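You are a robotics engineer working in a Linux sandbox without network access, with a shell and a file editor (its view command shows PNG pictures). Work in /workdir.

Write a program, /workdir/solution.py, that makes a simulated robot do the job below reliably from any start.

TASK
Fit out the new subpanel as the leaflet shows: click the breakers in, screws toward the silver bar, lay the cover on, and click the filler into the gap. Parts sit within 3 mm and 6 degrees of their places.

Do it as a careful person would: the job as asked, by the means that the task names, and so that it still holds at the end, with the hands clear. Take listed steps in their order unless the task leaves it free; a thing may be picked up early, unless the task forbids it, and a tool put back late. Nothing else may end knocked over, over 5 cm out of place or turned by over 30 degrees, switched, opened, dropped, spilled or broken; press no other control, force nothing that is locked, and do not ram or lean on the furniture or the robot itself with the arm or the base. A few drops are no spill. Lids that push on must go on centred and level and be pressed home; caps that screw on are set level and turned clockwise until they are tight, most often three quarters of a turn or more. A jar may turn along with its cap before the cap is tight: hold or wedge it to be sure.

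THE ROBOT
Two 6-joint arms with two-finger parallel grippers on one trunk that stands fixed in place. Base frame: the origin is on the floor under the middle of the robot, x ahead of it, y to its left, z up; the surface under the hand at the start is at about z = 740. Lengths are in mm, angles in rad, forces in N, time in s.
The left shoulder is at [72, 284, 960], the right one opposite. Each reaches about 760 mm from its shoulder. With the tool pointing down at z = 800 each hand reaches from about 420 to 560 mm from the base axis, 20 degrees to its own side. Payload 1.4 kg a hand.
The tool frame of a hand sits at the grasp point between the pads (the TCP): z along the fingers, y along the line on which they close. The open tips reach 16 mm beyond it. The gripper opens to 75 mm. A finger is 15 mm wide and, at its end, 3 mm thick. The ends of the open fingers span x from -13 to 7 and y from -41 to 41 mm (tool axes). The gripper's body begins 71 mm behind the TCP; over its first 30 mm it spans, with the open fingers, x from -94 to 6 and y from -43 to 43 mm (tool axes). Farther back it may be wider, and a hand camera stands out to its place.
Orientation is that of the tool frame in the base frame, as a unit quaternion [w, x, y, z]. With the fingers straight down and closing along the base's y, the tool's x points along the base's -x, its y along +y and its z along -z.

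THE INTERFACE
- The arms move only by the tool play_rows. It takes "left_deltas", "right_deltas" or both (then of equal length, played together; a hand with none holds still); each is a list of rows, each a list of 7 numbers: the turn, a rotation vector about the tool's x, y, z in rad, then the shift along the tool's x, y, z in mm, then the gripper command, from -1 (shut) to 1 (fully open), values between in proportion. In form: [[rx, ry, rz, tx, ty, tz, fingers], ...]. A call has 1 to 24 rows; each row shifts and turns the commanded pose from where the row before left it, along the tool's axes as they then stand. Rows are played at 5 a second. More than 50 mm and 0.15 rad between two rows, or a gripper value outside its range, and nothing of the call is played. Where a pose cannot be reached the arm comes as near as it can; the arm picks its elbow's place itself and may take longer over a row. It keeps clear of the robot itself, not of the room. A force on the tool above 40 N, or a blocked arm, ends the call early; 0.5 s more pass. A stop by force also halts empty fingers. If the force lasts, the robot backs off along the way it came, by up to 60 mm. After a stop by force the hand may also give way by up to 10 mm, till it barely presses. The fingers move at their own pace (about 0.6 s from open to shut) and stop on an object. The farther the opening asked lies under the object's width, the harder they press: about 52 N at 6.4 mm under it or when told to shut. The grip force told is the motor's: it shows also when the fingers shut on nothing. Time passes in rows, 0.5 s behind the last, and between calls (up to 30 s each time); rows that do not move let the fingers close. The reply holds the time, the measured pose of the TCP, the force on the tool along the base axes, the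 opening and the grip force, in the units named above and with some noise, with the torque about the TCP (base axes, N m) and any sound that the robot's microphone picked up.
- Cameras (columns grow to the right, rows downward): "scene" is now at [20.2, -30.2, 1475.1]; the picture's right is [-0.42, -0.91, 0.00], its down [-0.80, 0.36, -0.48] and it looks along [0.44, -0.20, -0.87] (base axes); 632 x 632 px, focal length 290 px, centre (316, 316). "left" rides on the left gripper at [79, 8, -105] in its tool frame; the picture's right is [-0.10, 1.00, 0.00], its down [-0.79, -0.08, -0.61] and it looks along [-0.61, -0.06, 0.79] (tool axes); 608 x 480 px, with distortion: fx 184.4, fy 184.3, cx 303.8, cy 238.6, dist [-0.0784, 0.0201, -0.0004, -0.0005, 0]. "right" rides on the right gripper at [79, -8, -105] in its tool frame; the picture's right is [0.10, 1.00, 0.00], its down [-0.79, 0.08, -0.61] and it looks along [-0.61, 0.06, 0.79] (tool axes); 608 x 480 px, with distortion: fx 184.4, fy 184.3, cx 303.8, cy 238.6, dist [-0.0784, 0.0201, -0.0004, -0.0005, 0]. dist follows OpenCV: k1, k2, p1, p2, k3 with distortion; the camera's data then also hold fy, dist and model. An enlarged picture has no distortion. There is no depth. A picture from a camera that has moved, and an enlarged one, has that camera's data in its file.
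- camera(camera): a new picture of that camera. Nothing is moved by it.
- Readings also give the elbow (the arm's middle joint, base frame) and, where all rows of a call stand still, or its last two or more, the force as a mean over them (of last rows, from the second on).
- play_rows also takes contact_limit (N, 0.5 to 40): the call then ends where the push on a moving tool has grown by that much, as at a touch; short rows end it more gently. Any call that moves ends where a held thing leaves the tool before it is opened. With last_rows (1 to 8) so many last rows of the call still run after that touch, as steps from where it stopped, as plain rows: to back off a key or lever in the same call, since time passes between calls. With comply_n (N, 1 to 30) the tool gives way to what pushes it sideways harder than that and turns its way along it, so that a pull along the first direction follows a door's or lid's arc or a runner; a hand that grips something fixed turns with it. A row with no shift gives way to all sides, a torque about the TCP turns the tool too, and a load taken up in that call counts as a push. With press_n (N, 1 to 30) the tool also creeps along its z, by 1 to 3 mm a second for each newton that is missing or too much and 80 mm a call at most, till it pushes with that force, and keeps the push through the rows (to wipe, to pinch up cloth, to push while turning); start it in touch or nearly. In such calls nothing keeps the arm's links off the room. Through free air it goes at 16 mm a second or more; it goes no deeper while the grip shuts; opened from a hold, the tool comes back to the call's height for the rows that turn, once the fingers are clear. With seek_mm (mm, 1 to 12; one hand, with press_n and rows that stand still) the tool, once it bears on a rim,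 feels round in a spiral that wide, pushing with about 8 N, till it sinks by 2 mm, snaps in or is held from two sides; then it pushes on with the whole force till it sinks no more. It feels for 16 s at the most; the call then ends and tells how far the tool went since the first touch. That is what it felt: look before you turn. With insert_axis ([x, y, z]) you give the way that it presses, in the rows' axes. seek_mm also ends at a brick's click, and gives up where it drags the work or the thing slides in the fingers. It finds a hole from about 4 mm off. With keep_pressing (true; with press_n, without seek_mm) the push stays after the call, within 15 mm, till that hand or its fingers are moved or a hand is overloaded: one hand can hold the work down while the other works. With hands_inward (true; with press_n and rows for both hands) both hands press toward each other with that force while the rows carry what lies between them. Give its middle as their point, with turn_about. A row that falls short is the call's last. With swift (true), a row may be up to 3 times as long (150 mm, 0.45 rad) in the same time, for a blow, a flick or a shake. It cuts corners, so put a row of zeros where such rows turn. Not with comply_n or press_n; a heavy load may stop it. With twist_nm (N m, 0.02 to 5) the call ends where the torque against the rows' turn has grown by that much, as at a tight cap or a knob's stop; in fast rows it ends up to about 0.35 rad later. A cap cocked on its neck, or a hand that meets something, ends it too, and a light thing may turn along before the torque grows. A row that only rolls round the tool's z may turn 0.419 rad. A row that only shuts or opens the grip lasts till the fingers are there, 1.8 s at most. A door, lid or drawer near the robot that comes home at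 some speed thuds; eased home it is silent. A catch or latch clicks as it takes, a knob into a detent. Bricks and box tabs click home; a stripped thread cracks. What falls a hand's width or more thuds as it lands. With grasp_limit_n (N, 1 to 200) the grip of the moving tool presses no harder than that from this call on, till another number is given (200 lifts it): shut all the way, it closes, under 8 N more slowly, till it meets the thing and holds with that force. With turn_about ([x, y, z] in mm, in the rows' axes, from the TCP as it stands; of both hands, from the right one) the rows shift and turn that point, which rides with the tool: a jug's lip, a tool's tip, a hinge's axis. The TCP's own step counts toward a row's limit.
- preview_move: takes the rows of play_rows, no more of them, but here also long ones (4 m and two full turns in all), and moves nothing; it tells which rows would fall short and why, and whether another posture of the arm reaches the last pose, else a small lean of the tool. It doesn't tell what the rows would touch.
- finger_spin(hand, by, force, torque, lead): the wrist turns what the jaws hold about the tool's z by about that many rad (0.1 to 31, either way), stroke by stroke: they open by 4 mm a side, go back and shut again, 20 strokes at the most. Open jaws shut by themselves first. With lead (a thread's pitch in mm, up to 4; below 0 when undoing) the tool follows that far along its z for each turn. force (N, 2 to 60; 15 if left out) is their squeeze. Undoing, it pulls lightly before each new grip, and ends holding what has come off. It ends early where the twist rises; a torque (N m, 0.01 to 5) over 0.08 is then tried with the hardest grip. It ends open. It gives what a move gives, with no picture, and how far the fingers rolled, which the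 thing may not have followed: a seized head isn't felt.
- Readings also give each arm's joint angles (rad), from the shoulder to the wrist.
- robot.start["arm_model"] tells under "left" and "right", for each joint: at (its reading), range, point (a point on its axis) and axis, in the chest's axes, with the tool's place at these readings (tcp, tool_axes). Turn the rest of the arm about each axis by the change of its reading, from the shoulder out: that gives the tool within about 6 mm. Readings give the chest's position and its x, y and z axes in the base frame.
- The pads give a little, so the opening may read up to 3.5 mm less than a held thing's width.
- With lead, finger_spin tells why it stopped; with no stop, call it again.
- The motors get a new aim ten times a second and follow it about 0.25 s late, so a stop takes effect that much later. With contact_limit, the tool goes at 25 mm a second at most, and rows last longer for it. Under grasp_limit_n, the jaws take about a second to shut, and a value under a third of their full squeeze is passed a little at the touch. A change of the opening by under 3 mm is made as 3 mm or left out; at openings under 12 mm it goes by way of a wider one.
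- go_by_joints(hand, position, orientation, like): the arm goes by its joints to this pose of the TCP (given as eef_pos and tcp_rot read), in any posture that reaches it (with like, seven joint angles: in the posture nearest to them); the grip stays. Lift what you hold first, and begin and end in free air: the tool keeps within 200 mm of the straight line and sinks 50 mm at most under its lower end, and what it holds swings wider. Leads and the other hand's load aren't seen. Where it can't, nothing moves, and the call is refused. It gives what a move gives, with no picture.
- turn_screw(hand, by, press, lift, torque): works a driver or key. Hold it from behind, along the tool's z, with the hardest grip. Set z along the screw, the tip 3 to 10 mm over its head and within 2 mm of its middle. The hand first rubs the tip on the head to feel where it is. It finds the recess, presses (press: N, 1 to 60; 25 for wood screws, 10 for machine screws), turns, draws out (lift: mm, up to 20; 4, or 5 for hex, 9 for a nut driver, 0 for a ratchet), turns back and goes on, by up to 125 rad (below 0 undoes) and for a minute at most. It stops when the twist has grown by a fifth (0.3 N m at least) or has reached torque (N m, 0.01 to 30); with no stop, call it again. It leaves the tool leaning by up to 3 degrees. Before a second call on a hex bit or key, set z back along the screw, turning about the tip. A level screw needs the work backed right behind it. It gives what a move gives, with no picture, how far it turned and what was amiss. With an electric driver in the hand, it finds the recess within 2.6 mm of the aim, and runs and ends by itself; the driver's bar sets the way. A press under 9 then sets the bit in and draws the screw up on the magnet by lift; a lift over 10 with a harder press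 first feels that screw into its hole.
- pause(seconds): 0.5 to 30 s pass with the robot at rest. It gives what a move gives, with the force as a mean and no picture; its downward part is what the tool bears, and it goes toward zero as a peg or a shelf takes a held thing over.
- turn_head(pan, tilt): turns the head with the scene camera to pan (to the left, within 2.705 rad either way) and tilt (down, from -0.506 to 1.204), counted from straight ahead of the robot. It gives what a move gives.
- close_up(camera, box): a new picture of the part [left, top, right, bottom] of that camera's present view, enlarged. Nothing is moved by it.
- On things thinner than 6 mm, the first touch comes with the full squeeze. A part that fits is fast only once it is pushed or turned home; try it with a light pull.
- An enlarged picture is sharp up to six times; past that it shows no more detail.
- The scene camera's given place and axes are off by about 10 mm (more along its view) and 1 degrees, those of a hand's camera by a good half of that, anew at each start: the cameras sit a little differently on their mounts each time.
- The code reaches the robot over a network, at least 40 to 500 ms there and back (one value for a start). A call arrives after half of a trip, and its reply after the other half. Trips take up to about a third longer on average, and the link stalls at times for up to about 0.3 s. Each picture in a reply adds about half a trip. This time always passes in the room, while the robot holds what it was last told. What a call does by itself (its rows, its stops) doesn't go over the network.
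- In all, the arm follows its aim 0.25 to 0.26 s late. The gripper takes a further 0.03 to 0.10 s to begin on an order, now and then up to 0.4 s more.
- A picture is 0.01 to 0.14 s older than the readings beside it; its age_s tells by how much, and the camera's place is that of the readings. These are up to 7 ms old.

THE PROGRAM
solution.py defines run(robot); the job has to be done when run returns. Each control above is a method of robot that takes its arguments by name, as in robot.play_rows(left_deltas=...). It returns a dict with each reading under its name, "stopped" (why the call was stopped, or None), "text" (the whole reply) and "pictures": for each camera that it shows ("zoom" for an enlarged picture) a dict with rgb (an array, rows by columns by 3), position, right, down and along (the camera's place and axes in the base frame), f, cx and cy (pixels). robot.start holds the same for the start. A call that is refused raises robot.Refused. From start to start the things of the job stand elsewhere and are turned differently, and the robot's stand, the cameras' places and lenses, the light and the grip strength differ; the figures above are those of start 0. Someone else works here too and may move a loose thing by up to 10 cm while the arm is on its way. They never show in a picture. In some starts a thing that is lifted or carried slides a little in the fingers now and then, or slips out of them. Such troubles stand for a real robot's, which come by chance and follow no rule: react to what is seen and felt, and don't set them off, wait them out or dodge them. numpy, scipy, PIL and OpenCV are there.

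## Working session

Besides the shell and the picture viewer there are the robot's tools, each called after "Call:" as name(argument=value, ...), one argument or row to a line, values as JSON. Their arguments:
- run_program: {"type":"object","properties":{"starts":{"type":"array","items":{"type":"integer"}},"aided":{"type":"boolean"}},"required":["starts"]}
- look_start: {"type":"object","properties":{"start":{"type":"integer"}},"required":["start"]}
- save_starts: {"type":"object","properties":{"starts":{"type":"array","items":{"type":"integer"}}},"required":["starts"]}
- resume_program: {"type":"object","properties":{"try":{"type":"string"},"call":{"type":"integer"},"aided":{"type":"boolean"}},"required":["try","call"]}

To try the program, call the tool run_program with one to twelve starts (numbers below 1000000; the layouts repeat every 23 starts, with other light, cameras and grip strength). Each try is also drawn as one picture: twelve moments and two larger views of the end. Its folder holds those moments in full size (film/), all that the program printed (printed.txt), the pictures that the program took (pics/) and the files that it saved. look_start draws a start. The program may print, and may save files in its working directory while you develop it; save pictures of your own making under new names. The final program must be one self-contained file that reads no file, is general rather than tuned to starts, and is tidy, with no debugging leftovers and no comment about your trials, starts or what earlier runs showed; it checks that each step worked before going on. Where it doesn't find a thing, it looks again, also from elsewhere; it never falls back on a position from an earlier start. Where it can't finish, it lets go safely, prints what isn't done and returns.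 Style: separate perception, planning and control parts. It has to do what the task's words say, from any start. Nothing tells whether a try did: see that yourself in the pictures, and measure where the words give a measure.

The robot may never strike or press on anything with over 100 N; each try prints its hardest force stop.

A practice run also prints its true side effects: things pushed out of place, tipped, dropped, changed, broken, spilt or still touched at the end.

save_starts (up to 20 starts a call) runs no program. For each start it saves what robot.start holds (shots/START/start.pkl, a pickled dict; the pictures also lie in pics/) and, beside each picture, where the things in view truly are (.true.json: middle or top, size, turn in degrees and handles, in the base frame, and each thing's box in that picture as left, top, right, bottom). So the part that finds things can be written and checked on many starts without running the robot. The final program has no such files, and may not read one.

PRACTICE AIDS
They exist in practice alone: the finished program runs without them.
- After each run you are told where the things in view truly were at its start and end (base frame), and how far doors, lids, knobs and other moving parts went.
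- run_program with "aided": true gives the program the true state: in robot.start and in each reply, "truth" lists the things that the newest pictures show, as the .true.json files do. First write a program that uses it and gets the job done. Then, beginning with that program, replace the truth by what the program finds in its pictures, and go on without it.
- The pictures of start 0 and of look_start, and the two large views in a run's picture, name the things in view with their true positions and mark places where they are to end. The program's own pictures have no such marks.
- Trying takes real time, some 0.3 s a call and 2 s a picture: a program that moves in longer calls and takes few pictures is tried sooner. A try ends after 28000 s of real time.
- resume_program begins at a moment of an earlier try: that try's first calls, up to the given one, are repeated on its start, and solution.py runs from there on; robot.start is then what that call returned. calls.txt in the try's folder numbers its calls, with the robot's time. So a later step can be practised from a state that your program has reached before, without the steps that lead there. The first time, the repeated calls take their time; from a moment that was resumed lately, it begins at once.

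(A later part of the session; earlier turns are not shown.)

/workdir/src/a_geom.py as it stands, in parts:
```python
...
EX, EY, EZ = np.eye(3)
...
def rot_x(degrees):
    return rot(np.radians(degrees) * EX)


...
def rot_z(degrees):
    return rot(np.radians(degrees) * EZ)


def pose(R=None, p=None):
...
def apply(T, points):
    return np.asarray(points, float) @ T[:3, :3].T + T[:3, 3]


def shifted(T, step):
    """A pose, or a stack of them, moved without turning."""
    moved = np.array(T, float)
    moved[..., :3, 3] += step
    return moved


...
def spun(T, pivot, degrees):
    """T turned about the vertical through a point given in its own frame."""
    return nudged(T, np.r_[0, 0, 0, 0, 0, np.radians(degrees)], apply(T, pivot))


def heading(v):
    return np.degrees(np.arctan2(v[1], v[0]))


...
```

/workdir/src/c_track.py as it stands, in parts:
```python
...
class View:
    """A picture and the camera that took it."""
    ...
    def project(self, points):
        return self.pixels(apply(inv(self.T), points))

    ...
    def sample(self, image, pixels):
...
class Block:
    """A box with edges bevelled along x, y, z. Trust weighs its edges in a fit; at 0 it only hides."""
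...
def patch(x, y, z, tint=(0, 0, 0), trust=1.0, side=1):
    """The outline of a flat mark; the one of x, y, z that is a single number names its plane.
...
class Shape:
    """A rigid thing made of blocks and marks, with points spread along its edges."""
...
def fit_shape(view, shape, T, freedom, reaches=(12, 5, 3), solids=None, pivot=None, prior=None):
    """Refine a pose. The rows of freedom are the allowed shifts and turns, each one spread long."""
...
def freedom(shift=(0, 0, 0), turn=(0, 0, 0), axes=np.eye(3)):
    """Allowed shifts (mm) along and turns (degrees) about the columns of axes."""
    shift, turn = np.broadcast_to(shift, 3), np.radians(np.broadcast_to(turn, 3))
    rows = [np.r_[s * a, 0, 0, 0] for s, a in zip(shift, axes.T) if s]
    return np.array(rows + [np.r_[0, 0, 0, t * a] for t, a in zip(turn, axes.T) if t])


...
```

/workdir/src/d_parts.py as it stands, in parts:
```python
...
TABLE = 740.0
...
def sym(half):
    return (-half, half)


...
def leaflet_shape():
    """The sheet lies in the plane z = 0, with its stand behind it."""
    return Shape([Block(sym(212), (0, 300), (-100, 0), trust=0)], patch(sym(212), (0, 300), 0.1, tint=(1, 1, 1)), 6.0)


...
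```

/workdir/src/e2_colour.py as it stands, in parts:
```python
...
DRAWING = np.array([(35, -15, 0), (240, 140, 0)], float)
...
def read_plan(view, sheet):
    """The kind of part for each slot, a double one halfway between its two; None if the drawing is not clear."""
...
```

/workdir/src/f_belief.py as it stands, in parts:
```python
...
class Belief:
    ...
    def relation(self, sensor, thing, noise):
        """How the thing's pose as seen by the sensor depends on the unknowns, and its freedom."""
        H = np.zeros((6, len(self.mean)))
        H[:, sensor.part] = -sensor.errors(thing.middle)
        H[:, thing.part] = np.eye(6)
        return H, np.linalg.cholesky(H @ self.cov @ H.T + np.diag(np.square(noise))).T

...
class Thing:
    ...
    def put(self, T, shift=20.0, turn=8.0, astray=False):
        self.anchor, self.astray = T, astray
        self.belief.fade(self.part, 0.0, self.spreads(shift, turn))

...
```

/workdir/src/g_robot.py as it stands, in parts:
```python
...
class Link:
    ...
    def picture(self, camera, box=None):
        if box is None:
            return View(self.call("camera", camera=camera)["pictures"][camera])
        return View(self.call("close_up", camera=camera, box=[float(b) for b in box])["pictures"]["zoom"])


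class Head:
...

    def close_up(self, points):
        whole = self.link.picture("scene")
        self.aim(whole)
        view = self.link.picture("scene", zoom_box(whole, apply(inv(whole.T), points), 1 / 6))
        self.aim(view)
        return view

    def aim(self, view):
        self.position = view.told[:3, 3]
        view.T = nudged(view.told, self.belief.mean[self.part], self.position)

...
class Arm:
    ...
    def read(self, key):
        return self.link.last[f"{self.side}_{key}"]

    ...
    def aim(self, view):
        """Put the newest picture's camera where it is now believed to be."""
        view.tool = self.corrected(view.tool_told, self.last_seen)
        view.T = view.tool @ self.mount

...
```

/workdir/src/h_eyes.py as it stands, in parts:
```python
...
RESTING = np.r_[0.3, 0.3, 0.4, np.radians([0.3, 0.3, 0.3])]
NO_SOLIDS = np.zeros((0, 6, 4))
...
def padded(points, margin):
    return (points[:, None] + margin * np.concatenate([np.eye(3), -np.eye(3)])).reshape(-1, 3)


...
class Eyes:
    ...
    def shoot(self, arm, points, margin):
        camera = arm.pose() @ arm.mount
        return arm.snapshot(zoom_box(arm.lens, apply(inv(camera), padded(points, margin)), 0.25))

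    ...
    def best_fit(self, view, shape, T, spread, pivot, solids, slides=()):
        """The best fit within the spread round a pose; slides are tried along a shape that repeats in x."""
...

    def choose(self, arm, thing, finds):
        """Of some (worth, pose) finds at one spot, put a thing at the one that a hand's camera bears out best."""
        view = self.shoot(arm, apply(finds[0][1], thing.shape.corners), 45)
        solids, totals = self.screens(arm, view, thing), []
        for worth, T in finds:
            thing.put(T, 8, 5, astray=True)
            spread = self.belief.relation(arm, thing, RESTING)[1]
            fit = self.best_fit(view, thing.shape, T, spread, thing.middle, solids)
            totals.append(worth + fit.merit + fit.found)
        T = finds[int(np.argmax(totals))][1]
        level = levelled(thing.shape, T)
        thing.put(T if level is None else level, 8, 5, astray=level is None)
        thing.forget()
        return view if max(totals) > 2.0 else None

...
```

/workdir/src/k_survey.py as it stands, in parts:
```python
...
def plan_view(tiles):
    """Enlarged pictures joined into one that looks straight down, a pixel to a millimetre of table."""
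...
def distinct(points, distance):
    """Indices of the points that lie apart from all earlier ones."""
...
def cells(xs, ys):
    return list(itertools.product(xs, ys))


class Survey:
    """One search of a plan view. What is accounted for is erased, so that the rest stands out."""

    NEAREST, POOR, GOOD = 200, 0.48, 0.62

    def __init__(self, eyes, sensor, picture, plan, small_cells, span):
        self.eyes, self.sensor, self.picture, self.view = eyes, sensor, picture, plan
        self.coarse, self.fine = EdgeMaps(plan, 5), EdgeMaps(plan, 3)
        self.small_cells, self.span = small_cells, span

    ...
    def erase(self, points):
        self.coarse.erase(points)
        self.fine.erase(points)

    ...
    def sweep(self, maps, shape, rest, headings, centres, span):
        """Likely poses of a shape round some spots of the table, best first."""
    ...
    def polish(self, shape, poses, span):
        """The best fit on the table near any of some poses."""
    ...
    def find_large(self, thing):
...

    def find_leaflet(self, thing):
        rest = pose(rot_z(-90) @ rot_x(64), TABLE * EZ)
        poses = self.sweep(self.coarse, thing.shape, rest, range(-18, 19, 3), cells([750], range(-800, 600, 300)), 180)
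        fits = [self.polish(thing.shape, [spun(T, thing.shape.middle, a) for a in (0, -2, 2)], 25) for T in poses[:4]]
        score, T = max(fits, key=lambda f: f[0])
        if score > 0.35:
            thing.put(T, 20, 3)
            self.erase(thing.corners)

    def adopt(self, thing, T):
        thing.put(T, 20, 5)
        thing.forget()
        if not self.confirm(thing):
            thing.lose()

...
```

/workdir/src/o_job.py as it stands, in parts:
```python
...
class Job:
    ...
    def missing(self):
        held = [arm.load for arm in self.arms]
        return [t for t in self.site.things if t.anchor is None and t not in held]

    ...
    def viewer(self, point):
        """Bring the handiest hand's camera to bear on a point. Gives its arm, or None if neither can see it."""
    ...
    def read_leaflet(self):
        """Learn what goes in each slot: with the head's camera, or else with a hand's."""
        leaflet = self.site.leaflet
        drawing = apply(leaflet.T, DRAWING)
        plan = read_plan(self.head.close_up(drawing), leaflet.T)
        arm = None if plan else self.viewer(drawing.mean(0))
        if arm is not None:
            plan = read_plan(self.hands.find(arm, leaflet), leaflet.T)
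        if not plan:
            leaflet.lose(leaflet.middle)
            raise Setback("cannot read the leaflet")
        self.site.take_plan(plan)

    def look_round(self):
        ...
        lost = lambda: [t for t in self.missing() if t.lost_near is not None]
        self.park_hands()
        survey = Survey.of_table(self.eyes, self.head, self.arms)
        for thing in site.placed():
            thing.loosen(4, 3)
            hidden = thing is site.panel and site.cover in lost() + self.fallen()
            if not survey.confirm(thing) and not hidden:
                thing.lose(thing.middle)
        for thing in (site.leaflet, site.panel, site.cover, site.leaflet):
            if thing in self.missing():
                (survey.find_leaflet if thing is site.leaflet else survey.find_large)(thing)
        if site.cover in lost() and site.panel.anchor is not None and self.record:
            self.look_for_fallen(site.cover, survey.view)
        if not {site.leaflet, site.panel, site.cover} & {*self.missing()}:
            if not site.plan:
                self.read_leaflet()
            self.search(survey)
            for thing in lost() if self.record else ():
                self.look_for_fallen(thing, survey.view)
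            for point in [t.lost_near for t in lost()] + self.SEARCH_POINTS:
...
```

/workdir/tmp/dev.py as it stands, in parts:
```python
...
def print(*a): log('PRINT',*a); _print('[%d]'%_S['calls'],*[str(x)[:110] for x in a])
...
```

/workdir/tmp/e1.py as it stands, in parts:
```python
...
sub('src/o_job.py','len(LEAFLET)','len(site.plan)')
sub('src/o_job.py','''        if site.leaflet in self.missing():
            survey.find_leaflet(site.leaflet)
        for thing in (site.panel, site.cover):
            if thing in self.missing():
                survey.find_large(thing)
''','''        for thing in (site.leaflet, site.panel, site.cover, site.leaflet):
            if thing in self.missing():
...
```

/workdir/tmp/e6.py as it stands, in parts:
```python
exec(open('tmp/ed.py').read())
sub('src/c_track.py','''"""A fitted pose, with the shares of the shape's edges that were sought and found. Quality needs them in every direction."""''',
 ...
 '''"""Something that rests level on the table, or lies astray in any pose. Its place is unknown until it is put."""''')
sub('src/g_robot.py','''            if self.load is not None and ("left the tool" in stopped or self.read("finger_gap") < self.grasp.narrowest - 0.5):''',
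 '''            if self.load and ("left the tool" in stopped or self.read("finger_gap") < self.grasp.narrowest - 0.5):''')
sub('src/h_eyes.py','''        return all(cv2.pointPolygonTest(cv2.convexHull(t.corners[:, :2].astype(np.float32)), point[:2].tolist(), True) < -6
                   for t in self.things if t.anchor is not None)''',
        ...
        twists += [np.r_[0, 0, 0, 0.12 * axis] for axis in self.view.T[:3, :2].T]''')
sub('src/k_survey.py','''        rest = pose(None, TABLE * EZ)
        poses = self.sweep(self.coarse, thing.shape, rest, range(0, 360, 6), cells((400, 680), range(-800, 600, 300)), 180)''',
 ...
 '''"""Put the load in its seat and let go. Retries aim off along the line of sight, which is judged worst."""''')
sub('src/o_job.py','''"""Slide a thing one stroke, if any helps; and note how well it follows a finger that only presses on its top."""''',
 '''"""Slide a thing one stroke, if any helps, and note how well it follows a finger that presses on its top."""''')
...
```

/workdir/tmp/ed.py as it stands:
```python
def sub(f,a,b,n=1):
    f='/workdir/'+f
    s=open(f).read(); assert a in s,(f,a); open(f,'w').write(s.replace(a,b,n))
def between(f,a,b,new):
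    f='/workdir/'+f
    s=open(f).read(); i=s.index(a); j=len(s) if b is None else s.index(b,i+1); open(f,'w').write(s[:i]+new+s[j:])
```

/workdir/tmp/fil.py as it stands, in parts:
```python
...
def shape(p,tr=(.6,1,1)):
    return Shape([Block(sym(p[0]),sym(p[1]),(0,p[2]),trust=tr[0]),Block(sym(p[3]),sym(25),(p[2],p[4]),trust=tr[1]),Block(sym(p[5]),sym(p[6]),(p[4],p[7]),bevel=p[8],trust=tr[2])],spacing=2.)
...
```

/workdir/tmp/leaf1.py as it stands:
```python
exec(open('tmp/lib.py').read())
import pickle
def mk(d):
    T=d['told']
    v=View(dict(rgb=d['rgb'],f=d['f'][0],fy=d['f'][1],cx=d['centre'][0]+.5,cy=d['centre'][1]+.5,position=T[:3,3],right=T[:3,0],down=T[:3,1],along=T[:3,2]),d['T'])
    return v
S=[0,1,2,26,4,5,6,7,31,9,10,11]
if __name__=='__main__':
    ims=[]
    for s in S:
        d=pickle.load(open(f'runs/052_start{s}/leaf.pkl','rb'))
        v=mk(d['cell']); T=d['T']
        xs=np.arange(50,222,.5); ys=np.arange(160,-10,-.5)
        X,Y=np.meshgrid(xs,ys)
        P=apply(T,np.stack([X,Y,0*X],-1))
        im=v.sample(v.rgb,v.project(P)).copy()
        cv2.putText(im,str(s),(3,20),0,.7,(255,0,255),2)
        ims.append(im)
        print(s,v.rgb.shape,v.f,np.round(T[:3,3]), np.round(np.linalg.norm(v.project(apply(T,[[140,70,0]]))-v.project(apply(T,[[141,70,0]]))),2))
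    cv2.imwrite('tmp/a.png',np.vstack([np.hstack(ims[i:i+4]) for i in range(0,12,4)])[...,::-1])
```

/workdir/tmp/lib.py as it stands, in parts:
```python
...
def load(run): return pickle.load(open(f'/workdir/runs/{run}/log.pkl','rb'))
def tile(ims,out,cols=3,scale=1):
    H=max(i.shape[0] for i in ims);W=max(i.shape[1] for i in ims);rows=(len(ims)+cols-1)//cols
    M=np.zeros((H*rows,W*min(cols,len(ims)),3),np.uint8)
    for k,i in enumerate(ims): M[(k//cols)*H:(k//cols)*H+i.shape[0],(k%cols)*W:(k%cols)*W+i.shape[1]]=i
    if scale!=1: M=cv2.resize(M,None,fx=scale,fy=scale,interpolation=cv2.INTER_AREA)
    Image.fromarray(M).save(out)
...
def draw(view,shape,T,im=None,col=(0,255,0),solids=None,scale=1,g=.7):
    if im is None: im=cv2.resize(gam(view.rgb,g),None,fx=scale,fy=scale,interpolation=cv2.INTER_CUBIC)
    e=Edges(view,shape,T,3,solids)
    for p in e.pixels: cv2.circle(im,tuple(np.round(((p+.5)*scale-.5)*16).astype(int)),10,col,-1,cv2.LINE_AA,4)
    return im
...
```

View /workdir/runs/057_start17/film.png

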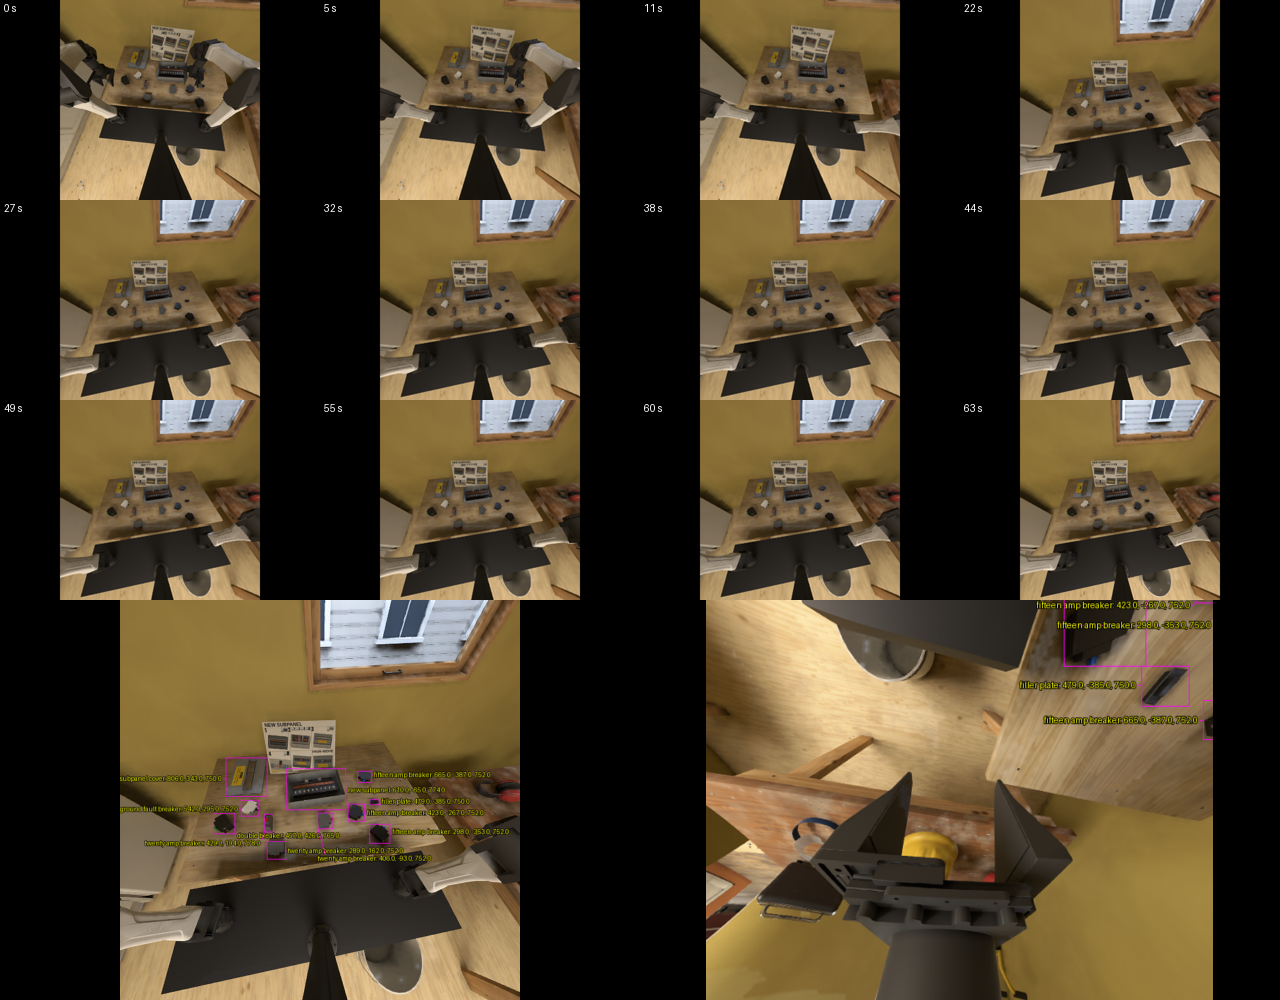

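View /workdir/runs/057_start16/film.png

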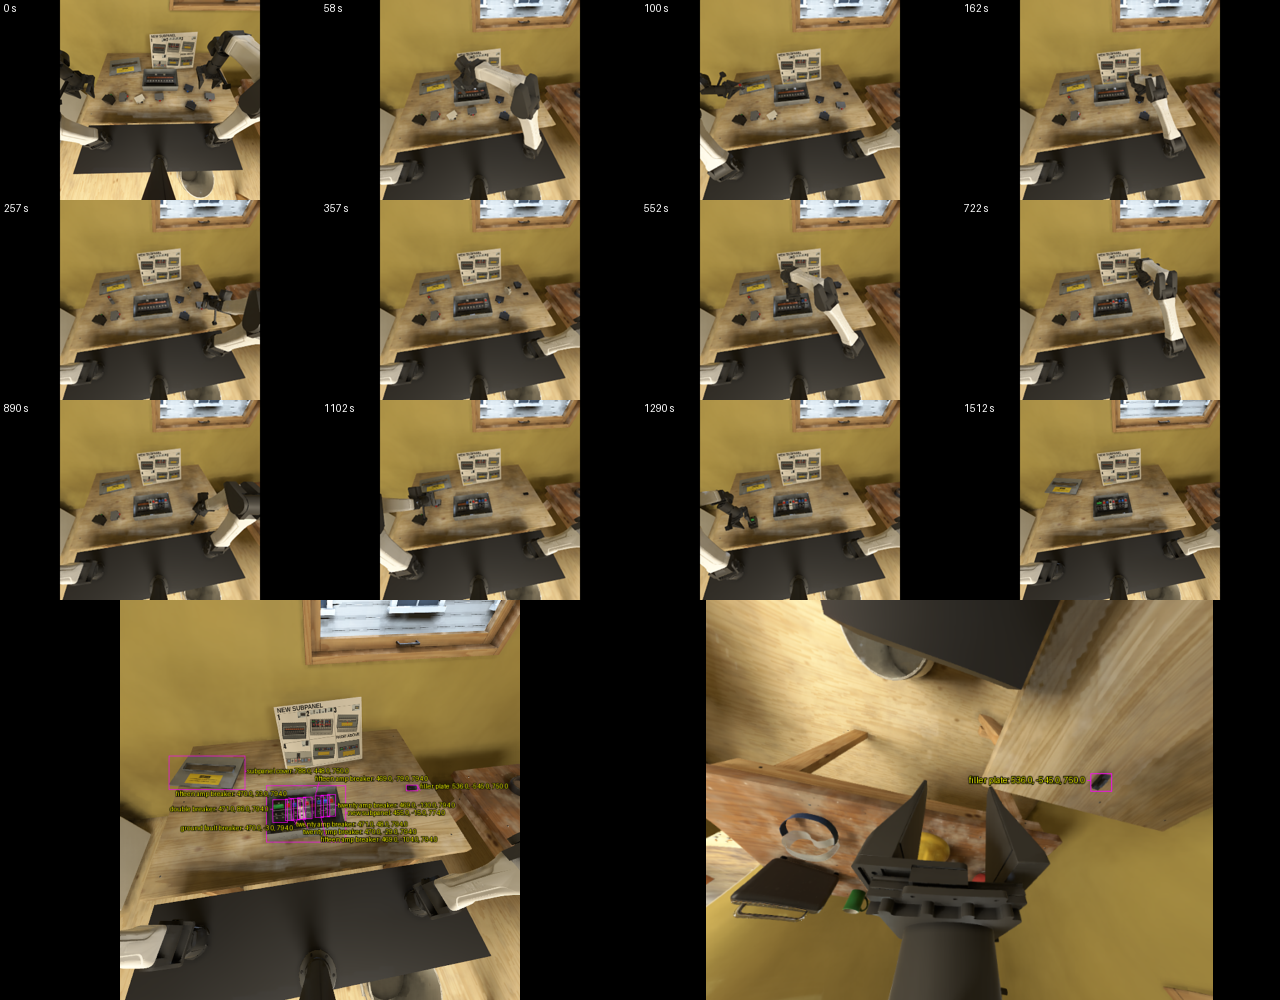

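```bash
cd /workdir && ls runs/057_start17/ runs/057_start17/pics | head -40; head -20 runs/057_start17/calls.txt | cut -c1-200; cat runs/057_start17/pics/002*.json | head -30
```

```text
runs/057_start17/:
calls.txt
film
film.png
pics
printed.txt
solution.py

runs/057_start17/pics:
000_left.json
000_left.png
000_right.json
000_right.png
000_scene.json
000_scene.png
007_zoom.json
007_zoom.png
008_zoom.json
008_zoom.png
009_zoom.json
009_zoom.png
010_zoom.json
010_zoom.png
011_zoom.json
011_zoom.png
012_zoom.json
012_zoom.png
013_zoom.json
013_zoom.png
014_zoom.json
014_zoom.png
017_zoom.json
017_zoom.png
018_zoom.json
018_zoom.png
019_zoom.json
019_zoom.png
020_zoom.json
020_zoom.png
021_zoom.json
1 5.2 s play_rows
2 8.3 s play_rows
3 10.7 s play_rows
4 12.0 s turn_head
5 12.3 s close_up
6 12.6 s close_up
7 12.9 s close_up
8 13.2 s close_up
9 13.5 s close_up
10 13.8 s close_up
11 14.1 s close_up
12 14.4 s close_up
13 21.5 s turn_head
14 21.7 s close_up
15 22.0 s close_up
16 22.3 s close_up
17 22.6 s close_up
18 23.0 s close_up
19 23.3 s close_up
20 23.6 s close_upcat: 'runs/057_start17/pics/002*.json': No such file or directory
```

```bash
cd /workdir && cat runs/057_start17/pics/007_zoom.json; echo; sed -n '/^class EdgeMaps/,$p' src/c_track.py; sed -n '/^def patch/,/^class Edges/p' src/c_track.py; cat > tmp/lf.py <<'E'
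exec(open('tmp/lib.py').read())
import os
def pic(path):
    d=json.load(open(path[:-4]+'.json')); d['rgb']=np.array(Image.open(path).convert('RGB')); return View(d)
def tiles_of(run):
    fs=sorted(glob.glob(f'runs/{run}/pics/*_zoom.png'),key=lambda f:int(os.path.basename(f).split('_')[0]))[:8]
    return [pic(f) for f in fs]
class FakeEyes:
    def screens(self,*a): return NO_SOLIDS
E
cat > tmp/lf1.py <<'E'
exec(open('tmp/lf.py').read())
ims=[]
for run in ('057_start17','057_start12'):
    plan=plan_view(tiles_of(run)); sv=Survey(FakeEyes(),None,plan,plan,[],120); sh=leaflet_shape()
    rest = pose(rot_z(-90) @ rot_x(64), TABLE * EZ)
    poses = sv.sweep(sv.coarse, sh, rest, range(-18, 19, 3), cells([750], range(-800, 600, 300)), 180)
    fits = [sv.polish(sh, [spun(T, sh.middle, a) for a in (0, -2, 2)], 25) for T in poses[:4]]
    im=plan.rgb.copy()
    for (s,T),c in zip(fits,((0,255,0),(255,0,0),(0,0,255),(255,0,255))): print(run,round(s,2),T[:3,3],round(heading(T[:3,0]))); draw(plan,sh,T,im,c)
    ims.append(im[:620,100:1300])
tile(ims,'tmp/a.png',1,.75)
E
python tmp/lf1.py
```

```text
{"position": [34.5, -12.1, 1484.0], "right": [-0.1481, -0.989, 0.0], "down": [-0.8048, 0.1205, -0.5812], "along": [0.5748, -0.0861, -0.8138], "f": 907.7, "cx": 1174.8, "cy": 513.0, "age_s": 0.037}
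class EdgeMaps:
    """A shrunk picture's edges by direction, to try many poses quickly. The last map counts against any edge."""

    BINS = 12

    def __init__(self, view, shrink):
        self.view, self.shrink = view, shrink
        small = blurred(view.tone, 0.35 * shrink)[::shrink, ::shrink]
        dx, dy = cv2.Sobel(small, -1, 1, 0) / 4, cv2.Sobel(small, -1, 0, 1) / 4
        xx, yy, xy = (dx * dx).sum(2), (dy * dy).sum(2), (dx * dy).sum(2)
        power = np.hypot(xx - yy, 2 * xy)
        direction = np.arctan2(2 * xy, xx - yy)
        strength = power / (power + 0.2 ** 2)
        shares = [np.maximum(np.cos(direction - 2 * np.pi * k / self.BINS), 0) ** 3 for k in range(self.BINS)]
        self.maps = np.array([blurred(strength * share, 0.8) for share in shares] + [-strength], np.float32)

    def erase(self, points):
        """Leave out the edges within the outline of some points."""
        self.maps[:, outline_mask(self.maps.shape[1:], self.view.project(points) / self.shrink)] = 0

    def best_shifts(self, shape, poses, span, solids=None, normal=None, plain=0.0):
        """Each pose, slid by up to span pixels to where it fits best, with its score; best first.

        With plain, edges within the shape's faces count against it by that weight.
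        """
        view, n = self.view, int(np.ceil(span / self.shrink))
        padded = np.pad(self.maps, ((0, 0), (n, n + 1), (n, n + 1)))
        windows = np.lib.stride_tricks.sliding_window_view(padded, (2 * n + 1, 2 * n + 1), (1, 2))
        results = []
        for T in poses:
            edges = Edges(view, shape, T, 0, solids)
            if edges.weights.sum() < 4:
                continue
            every = slice(None, None, 1 + len(edges.points) // 300)
            pixels, weights = edges.pixels[every], edges.weights[every] / edges.weights[every].sum()
            angle = np.arctan2(edges.across[every, 1], edges.across[every, 0])
            bins = np.round(angle / np.pi * self.BINS).astype(int) % self.BINS
            if plain:
                inner = face_pixels(view, shape, T, shape.plain, solids)
                pixels, bins = np.concatenate([pixels, inner]), np.r_[bins, [self.BINS] * len(inner)].astype(int)
                weights = np.r_[weights, [plain / (len(inner) + 1)] * len(inner)]
            column, row = np.round(pixels / self.shrink).astype(int).T
            scores = np.tensordot(weights.astype(np.float32), windows[bins, row, column], 1)
            dv, du = np.unravel_index(scores.argmax(), scores.shape)
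            middle = apply(T, edges.points.mean(0))
            plane = view.T[:3, 2] if normal is None else normal
            sideways = np.linalg.svd(plane[None])[2][1:]
            per_mm = view.project(middle + sideways) - view.project(middle)
            step = np.linalg.solve(per_mm.T, (np.array([du, dv]) - n) * self.shrink) @ sideways
            results.append((float(scores.max()), shifted(T, step)))
        return sorted(results, key=lambda r: -r[0])
def patch(x, y, z, tint=(0, 0, 0), trust=1.0, side=1):
    """The outline of a flat mark; the one of x, y, z that is a single number names its plane.

    The tint tells in which colours the mark outshines its ground, where that is known.
    """
    spans = [np.broadcast_to(np.array(v, float), 2) for v in (x, y, z)]
    flat = int(np.argmin([abs(s[1] - s[0]) for s in spans]))
    a, b = [(flat + 1) % 3, (flat + 2) % 3][::side]
    corners = np.zeros((4, 3))
    corners[:, flat] = spans[flat][0]
    corners[:, a], corners[:, b] = spans[a][[0, 1, 1, 0]], spans[b][[0, 0, 1, 1]]
    return [(corners[k], corners[(k + 1) % 4], side * np.eye(3)[flat], trust, unit(tint)) for k in range(4)]


class Shape:
    """A rigid thing made of blocks and marks, with points spread along its edges."""

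    def __init__(self, blocks, marks=(), spacing=4.0):
        self.blocks, self.marks, self.spacing = blocks, list(marks), spacing
        self.solids = np.array([b.planes() for b in blocks])
        self.corners = np.concatenate([b.corners() for b in blocks])
        self.middle = (self.corners.min(0) + self.corners.max(0)) / 2
        self.size = np.linalg.norm(np.ptp(self.corners, axis=0))
        rows = []
        for block in blocks:
            if block.trust:
                rows += [row + (np.zeros(3),) for row in self.block_edges(block)]
        for start, end, normal, trust, tint in marks:
            rows += [(p, unit(end - start), normal, normal, 0, trust, tint) for p in self.spread(start, end)]
        self.plain = blocks[0].skin(0.3 * np.median(blocks[0].half), 0.5 * blocks[0].half.min())
        self.points, self.tangents, self.face_a, self.face_b, self.bevel, self.trust, self.tints = (
            np.array(column, float) for column in zip(*rows))

    def joined(self, other, T):
        """This shape with another fixed to it at pose T."""
        marks = [(*apply(T, [a, b]), T[:3, :3] @ normal, *rest) for a, b, normal, *rest in other.marks]
        return Shape(self.blocks + [b.moved(T) for b in other.blocks], self.marks + marks, self.spacing)

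    def spread(self, start, end):
        count = max(1, round(np.linalg.norm(end - start) / self.spacing))
        return start + np.outer((np.arange(count) + 0.5) / count, end - start)

    def depth(self, points):
        return np.min([b.depth(points) for b in self.blocks], 0)

    def block_edges(self, block):
        rows = []
        for k in range(3):
            i, j = (k + 1) % 3, (k + 2) % 3
            along = block.axes[:, k]
            if block.half[k] < 2:
                continue
            for a in (block.axes[:, i], -block.axes[:, i]):
                for b in (block.axes[:, j], -block.axes[:, j]):
                    middle = block.middle + a * block.half[i] + b * block.half[j]
                    points = self.spread(middle - along * block.half[k], middle + along * block.half[k])
                    beside_a, beside_b, beyond = (self.depth(points + 0.2 * d) < 0 for d in (a - b, b - a, a + b))
                    for p, sa, sb, sc in zip(points, beside_a, beside_b, beyond):
                        if not (sa or sb or sc):
                            rows.append((p, along, a, b, block.bevel[k], block.trust))
                        elif sc and sa != sb:
                            face = a if sb else b
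                            rows.append((p + 0.05 * (face - (b if sb else a)), along, face, face, 0, 0.3 * block.trust))
        return rows

    def edges_seen(self, eye, solids=None):
        """Indices, places and weights of the edge points that an eye in the shape's frame sees."""
        toward = unit(eye - self.points)
        a, b = np.sum(toward * self.face_a, 1), np.sum(toward * self.face_b, 1)
        front = np.maximum(a, b) > 0.03
        both = np.minimum(a, b) > 0.03
        share = np.where(both, 0.5, ((a > b) == (a + b > 0)).astype(float))[:, None]
        points = self.points - self.bevel[:, None] * (share * self.face_a + (1 - share) * self.face_b)
        index = np.flatnonzero(front)
        starts = (self.points + 0.15 * (self.face_a + self.face_b))[index]
        hidden = blocked(starts, eye, self.solids)
        if solids is not None and len(solids):
            hidden |= blocked(starts, eye, solids)
        index = index[~hidden]
        weights = self.trust * np.where(both & (self.bevel > 0), 0.5, 1.0)
        return index, points[index], weights[index]


def mismatch(shape, A, B):
    """How far a shape's corners at one pose lie from the nearest of them at another, at the most."""
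    return np.linalg.norm(apply(A, shape.corners)[:, None] - apply(B, shape.corners), axis=-1).min(1).max()


def moved_solids(solids, T, grow=0.0):
    normals = solids[..., :3] @ T[:3, :3].T
    return np.concatenate([normals, (solids[..., 3] + normals @ T[:3, 3] + grow)[..., None]], -1)


def hindrance(points, eye, solids):
    """How far (0 to 1) along the line from each point to the eye the last of the convex solids ends."""
    normals, offsets = solids[..., :3].astype(np.float32), solids[..., 3].astype(np.float32)
    out_start = np.einsum("skd,pd->psk", normals, points.astype(np.float32), optimize=True) - offsets
    out_eye = normals @ eye.astype(np.float32) - offsets
    change = out_start - out_eye
    t = out_start / np.where(np.abs(change) < 1e-6, 1e-6, change)
    enter = np.maximum(np.where(change > -1e-6, t, 0).max(-1), 0)
    leave = np.minimum(np.where(change <= -1e-6, t, 1).min(-1), 1)
    return np.where(enter < leave, leave, 0).max(-1)


def blocked(points, eye, solids):
    return hindrance(points, eye, solids) > 0


def outline_mask(size, pixels):
    """Which pixels of a picture lie within the outline of some."""
    outline = cv2.convexHull(np.round(pixels).astype(np.int32))
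    return cv2.fillConvexPoly(np.zeros(size, np.uint8), outline, 1) > 0


def blurred(image, width):
    return cv2.GaussianBlur(image, (0, 0), width)


def face_pixels(view, shape, T, skin, solids):
    """The pixels of those points on a shape's faces that are seen."""
    points, normals = skin
    eye = apply(inv(T), view.T[:3, 3])
    points = (points + 0.2 * normals)[np.sum(normals * unit(eye - points), 1) > 0.15]
    seen = ~blocked(points, eye, shape.solids)
    if solids is not None and len(solids):
        seen &= ~blocked(apply(T, points), view.T[:3, 3], solids)
    pixels = view.project(apply(T, points[seen]))
    return pixels[view.inside(pixels)]


def saturate(contrast):
    return contrast ** 2 / (contrast ** 2 + 0.14 ** 2)


class Edges:
057_start17 0.28 [810.55 -21.75 740.  ] -92
057_start17 0.1 [ 579.62 -127.97  740.  ] -88
057_start17 0.26 [673.6  380.89 740.  ] -93
057_start17 0.05 [ 851.61 -430.09  740.  ] -76
057_start12 0.39 [ 788.45 -120.48  740.  ] -95
057_start12 0.52 [801.32  33.77 740.  ] -100
057_start12 0.2 [758.65  22.91 740.  ] -90
057_start12 0.14 [575.59  28.61 740.  ] -87
```

View /workdir/tmp/a.png

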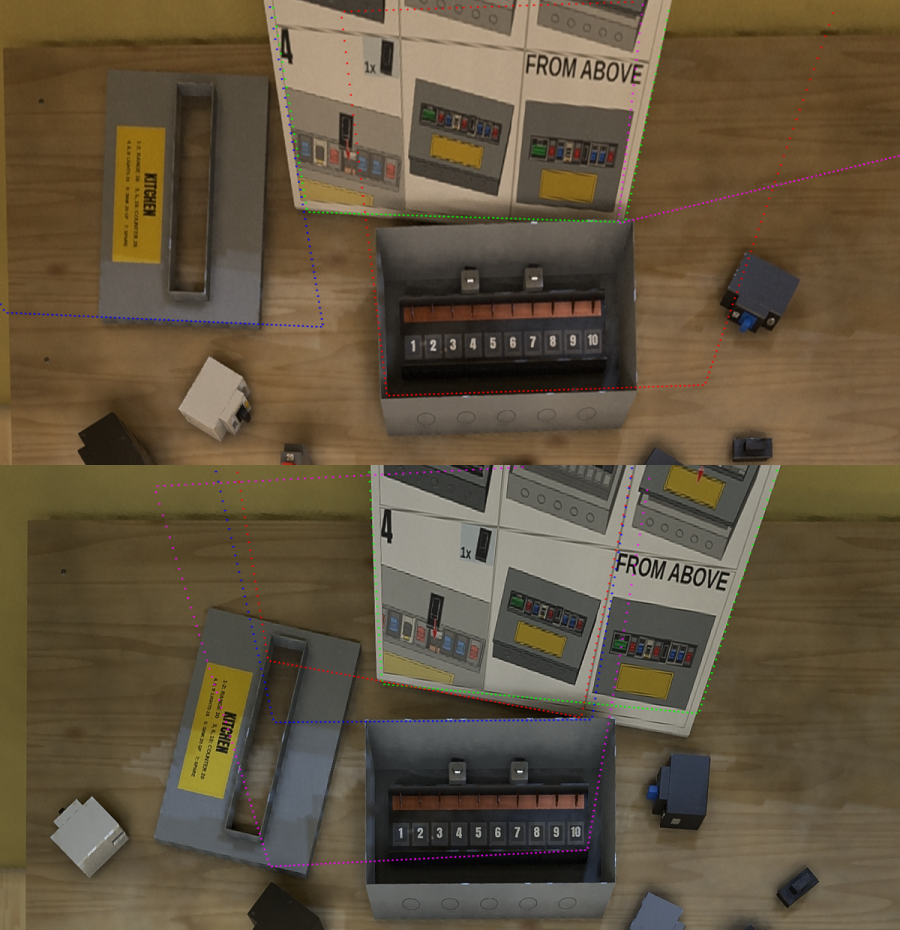

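```bash
cd /workdir && cat > tmp/e7.py <<'E'
exec(open('tmp/ed.py').read())
sub('src/k_survey.py','''class Survey:
''','''def sheet_places(view, shape):
    """Likely poses of the leaflet, best first: where a picture is brighter just within its outline than outside it."""
    line, outward = shape.points[::5], np.cross(shape.tangents[::5], EZ)
    spots = np.insert(np.array(cells(range(550, 950, 10), range(-900, 700, 10)), float), 2, TABLE, 1)
    found = []
    for turn in range(-28, 29, 4):
        T = pose(rot_z(turn - 90) @ rot_x(64))
        inner, outer = (view.sample(view.tone, view.project(apply(T, line + d * outward) + spots[:, None]))
                        for d in (-8, 12))
        scores = np.clip((inner - outer).mean(2), -0.1, 0.25).mean(1)
        found += [(scores[k], shifted(T, spots[k])) for k in np.argsort(-scores)[:40]]
    poses = [T for _, T in sorted(found, key=lambda f: -f[0])]
    return [poses[k] for k in distinct([T[:3, 3] for T in poses], 50)]


class Survey:
''')
between('src/k_survey.py','    def find_leaflet(self, thing):','    def adopt(','''    def find_leaflet(self, thing):
        """It stands too tall for the plan view, so it is sought in pictures of its own."""
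        for T in sheet_places(self.sensor.overview(), thing.shape)[:3]:
            view = self.sensor.close_up(padded(apply(T, thing.shape.corners), 40))
            poses = [spun(T, thing.shape.middle, a) for a in (0, -2, 2, -4, 4)]
            score, T = Survey(self.eyes, self.sensor, view, view, [], 0).polish(thing.shape, poses, 25)
            if score > 0.35:
                thing.put(T, 20, 3)
                return self.erase(thing.corners)

''')
sub('src/g_robot.py','''    def close_up(self, points):
        whole = self.link.picture("scene")
        self.aim(whole)
''','''    def overview(self):
        view = self.link.picture("scene")
        self.aim(view)
        return view

    def close_up(self, points):
        whole = self.overview()
''')
sub('src/h_eyes.py','''    def choose(self, arm, thing, finds):''','''    def read(self, sensor, leaflet, view):
        """The plan that a picture of the leaflet shows, or None."""
        spread, solids = self.belief.relation(sensor, leaflet, 5 * RESTING)[1], self.screens(sensor, view, leaflet)
        return read_plan(view, self.best_fit(view, leaflet.shape, leaflet.T, spread, leaflet.middle, solids).T)

    def choose(self, arm, thing, finds):''')
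between('src/o_job.py','''        drawing = apply(leaflet.T, DRAWING)''','''        if not plan:''','''        plan = self.eyes.read(self.head, leaflet, self.head.close_up(padded(leaflet.corners, 20)))
        arm = None if plan else self.viewer(apply(leaflet.T, DRAWING.mean(0)))
        if arm is not None:
            plan = self.eyes.read(arm, leaflet, self.eyes.shoot(arm, leaflet.corners, 40))
''')
sub('src/o_job.py','''        for thing in (site.leaflet, site.panel, site.cover, site.leaflet):
            if thing in self.missing():
                (survey.find_leaflet if thing is site.leaflet else survey.find_large)(thing)
''','''        if site.leaflet in self.missing():
            survey.find_leaflet(site.leaflet)
        for thing in (site.panel, site.cover):
            if thing in self.missing():
                survey.find_large(thing)
''')
E
python tmp/e7.py; cat > tmp/lf2.py <<'E'
exec(open('tmp/lf.py').read())
sh=leaflet_shape(); ims=[]
for run in sorted(glob.glob('runs/05[247]_start*')):
    fs=sorted(glob.glob(f'{run}/pics/*_scene.png'),key=lambda f:int(os.path.basename(f).split('_')[0]))
    v=pic(fs[min(1,len(fs)-1)]); t0=time.time(); P=sheet_places(v,sh)
    im=draw(v,sh,P[0],scale=1); c=v.project(apply(P[0],[0,150,0])).astype(int)
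    im=np.pad(im,((100,100),(100,100),(0,0)))[c[1]+35:c[1]+165,c[0]+10:c[0]+190].copy(); cv2.putText(im,run[5:].replace('_start',' '),(2,12),0,.4,(255,0,0),1); ims.append(im)
print(time.time()-t0)
tile(ims,'tmp/a.png',7)
E
python tmp/lf2.py
```

```text
0.8039188385009766
```

View /workdir/tmp/a.png

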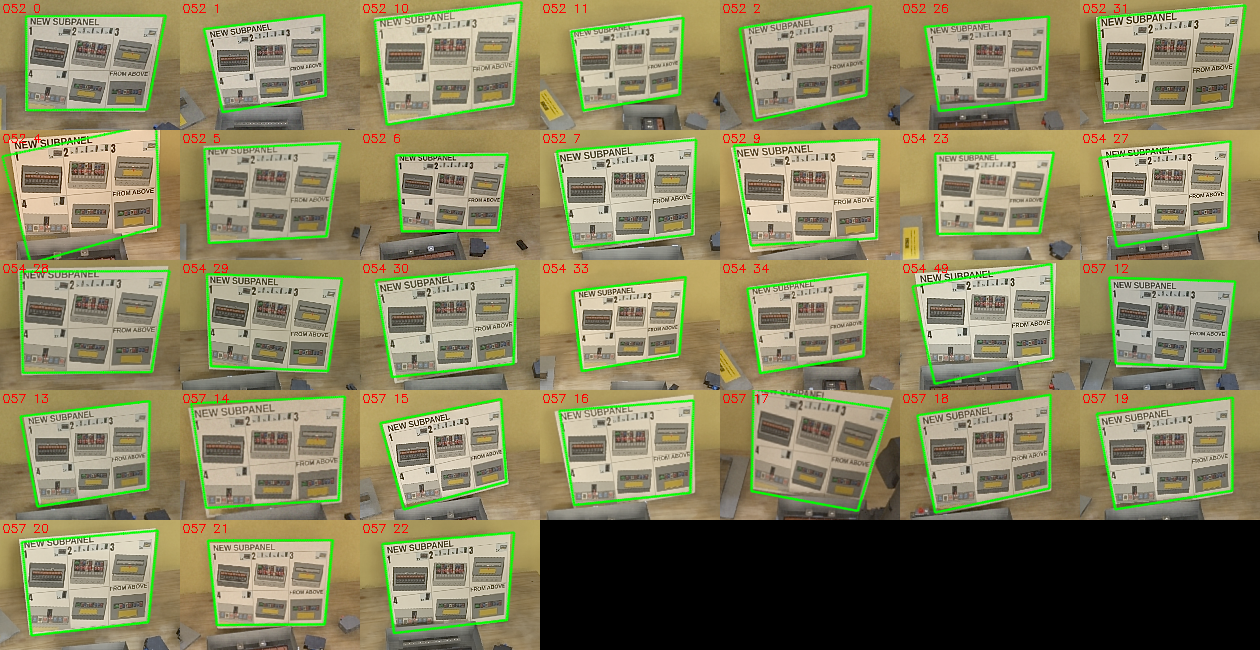

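```bash
cd /workdir && cat > tmp/lf3.py <<'E'
__name__='x'
exec(open('tmp/leaf1.py').read())
ims=[]
for s in S:
    d=pickle.load(open(f'runs/052_start{s}/leaf.pkl','rb')); v=mk(d['whole']); T=d['T']
    xs=np.arange(-240,240,1.); ys=np.arange(335,-30,-1.); X,Y=np.meshgrid(xs,ys)
    px=v.project(apply(T,np.stack([X,Y,0*X],-1))); im=v.sample(v.rgb,px).copy(); b=v.sample(v.tone,px)[...,2]
    out=[]
    for lo,hi in ((40,120),(360,440)):
        g=np.diff(b[:,lo:hi].mean(1)); out+=[ys[g[:55].argmax()]-.5, ys[len(g)-50+g[-50:].argmin()]-.5]
    for lo,hi in ((40,100),(250,310)):
        g=np.diff(b[lo:hi].mean(0)); out+=[xs[g[:45].argmax()]+.5, xs[len(g)-45+g[-45:].argmin()]+.5]
    print(s,'L top,bot; R top,bot; upper l,r; lower l,r',np.array(out))
    cv2.rectangle(im,(28,35),(452,335),(0,255,0),1); ims.append(im)
tile([ims[0],ims[2]],'tmp/a.png',2)
E
python tmp/lf3.py; python - <<'E'
import json,glob
for f in glob.glob('/workdir/shots/*/pics/*.true.json')+glob.glob('/workdir/shots/*/*.true.json'):
    t=json.load(open(f)); t=t['things'] if isinstance(t,dict) else t
    for x in t:
        if 'leaf' in x['name']: print(x); raise SystemExit
E
```

```text
0 L top,bot; R top,bot; upper l,r; lower l,r [ 300.5  -10.5  299.5   -9.5 -211.5  209.5 -212.5  214.5]
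1 L top,bot; R top,bot; upper l,r; lower l,r [ 300.5   20.5  300.5   -6.5 -211.5  208.5 -212.5  212.5]
2 L top,bot; R top,bot; upper l,r; lower l,r [ 306.5   -0.5  306.5   -0.5 -212.5  204.5 -211.5  211.5]
26 L top,bot; R top,bot; upper l,r; lower l,r [ 300.5  -24.5  299.5  -10.5 -210.5  202.5 -212.5  205.5]
4 L top,bot; R top,bot; upper l,r; lower l,r [ 300.5   17.5  298.5   -0.5 -210.5  210.5 -213.5  213.5]
5 L top,bot; R top,bot; upper l,r; lower l,r [ 300.5  -10.5  299.5  -10.5 -204.5  201.5 -222.5  206.5]
6 L top,bot; R top,bot; upper l,r; lower l,r [ 299.5   -9.5  299.5   -0.5 -210.5  212.5 -213.5  214.5]
7 L top,bot; R top,bot; upper l,r; lower l,r [ 299.5   17.5  299.5  -10.5 -211.5  210.5 -212.5  215.5]
31 L top,bot; R top,bot; upper l,r; lower l,r [ 300.5  -10.5  300.5   -9.5 -212.5  208.5 -211.5  215.5]
9 L top,bot; R top,bot; upper l,r; lower l,r [ 299.5   -7.5  298.5  -10.5 -210.5  203.5 -213.5  205.5]
10 L top,bot; R top,bot; upper l,r; lower l,r [ 306.5   -0.5  306.5   -0.5 -212.5  205.5 -211.5  211.5]
11 L top,bot; R top,bot; upper l,r; lower l,r [ 300.5  -10.5  299.5   -9.5 -212.5  209.5 -211.5  215.5]
```

```bash
cd /workdir && cat > tmp/lf4.py <<'E'
__name__='x'
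exec(open('tmp/leaf1.py').read())
D=[]
for s in S:
    d=pickle.load(open(f'runs/052_start{s}/leaf.pkl','rb')); v=mk(d['whole']); v.T=d['plan']['T']; D.append((v,d['T']))
res=[]
for W,H,tilt in itertools.product((210,212,214),(304,308,312,316),(58,61,64,67)):
    sh=Shape([Block(sym(W), (0, H), (-100, 0), trust=0)], patch(sym(W), (0, H), 0.1, tint=(1, 1, 1)), 6.0); sc=[]
    for v,T in D:
        T0=pose(rot_z(heading(T[:3,0]))@rot_x(tilt),T[:3,3])
        sc.append(max(fit_shape(v,sh,shifted(T0,[dx,0,0]),freedom((10,10,2),(.2,.2,4)),(12,6,3)).score for dx in (-16,-8,0)))
    res.append((np.mean(sc),np.min(sc),W,H,tilt))
for r in sorted(res)[::-1][:8]: print(np.round(r,2))
E
python tmp/lf4.py
```

```text
[  0.   0. 214. 316.  67.]
[  0.   0. 214. 316.  64.]
[  0.   0. 214. 316.  61.]
[  0.   0. 214. 316.  58.]
[  0.   0. 214. 312.  67.]
[  0.   0. 214. 312.  64.]
[  0.   0. 214. 312.  61.]
[  0.   0. 214. 312.  58.]
```

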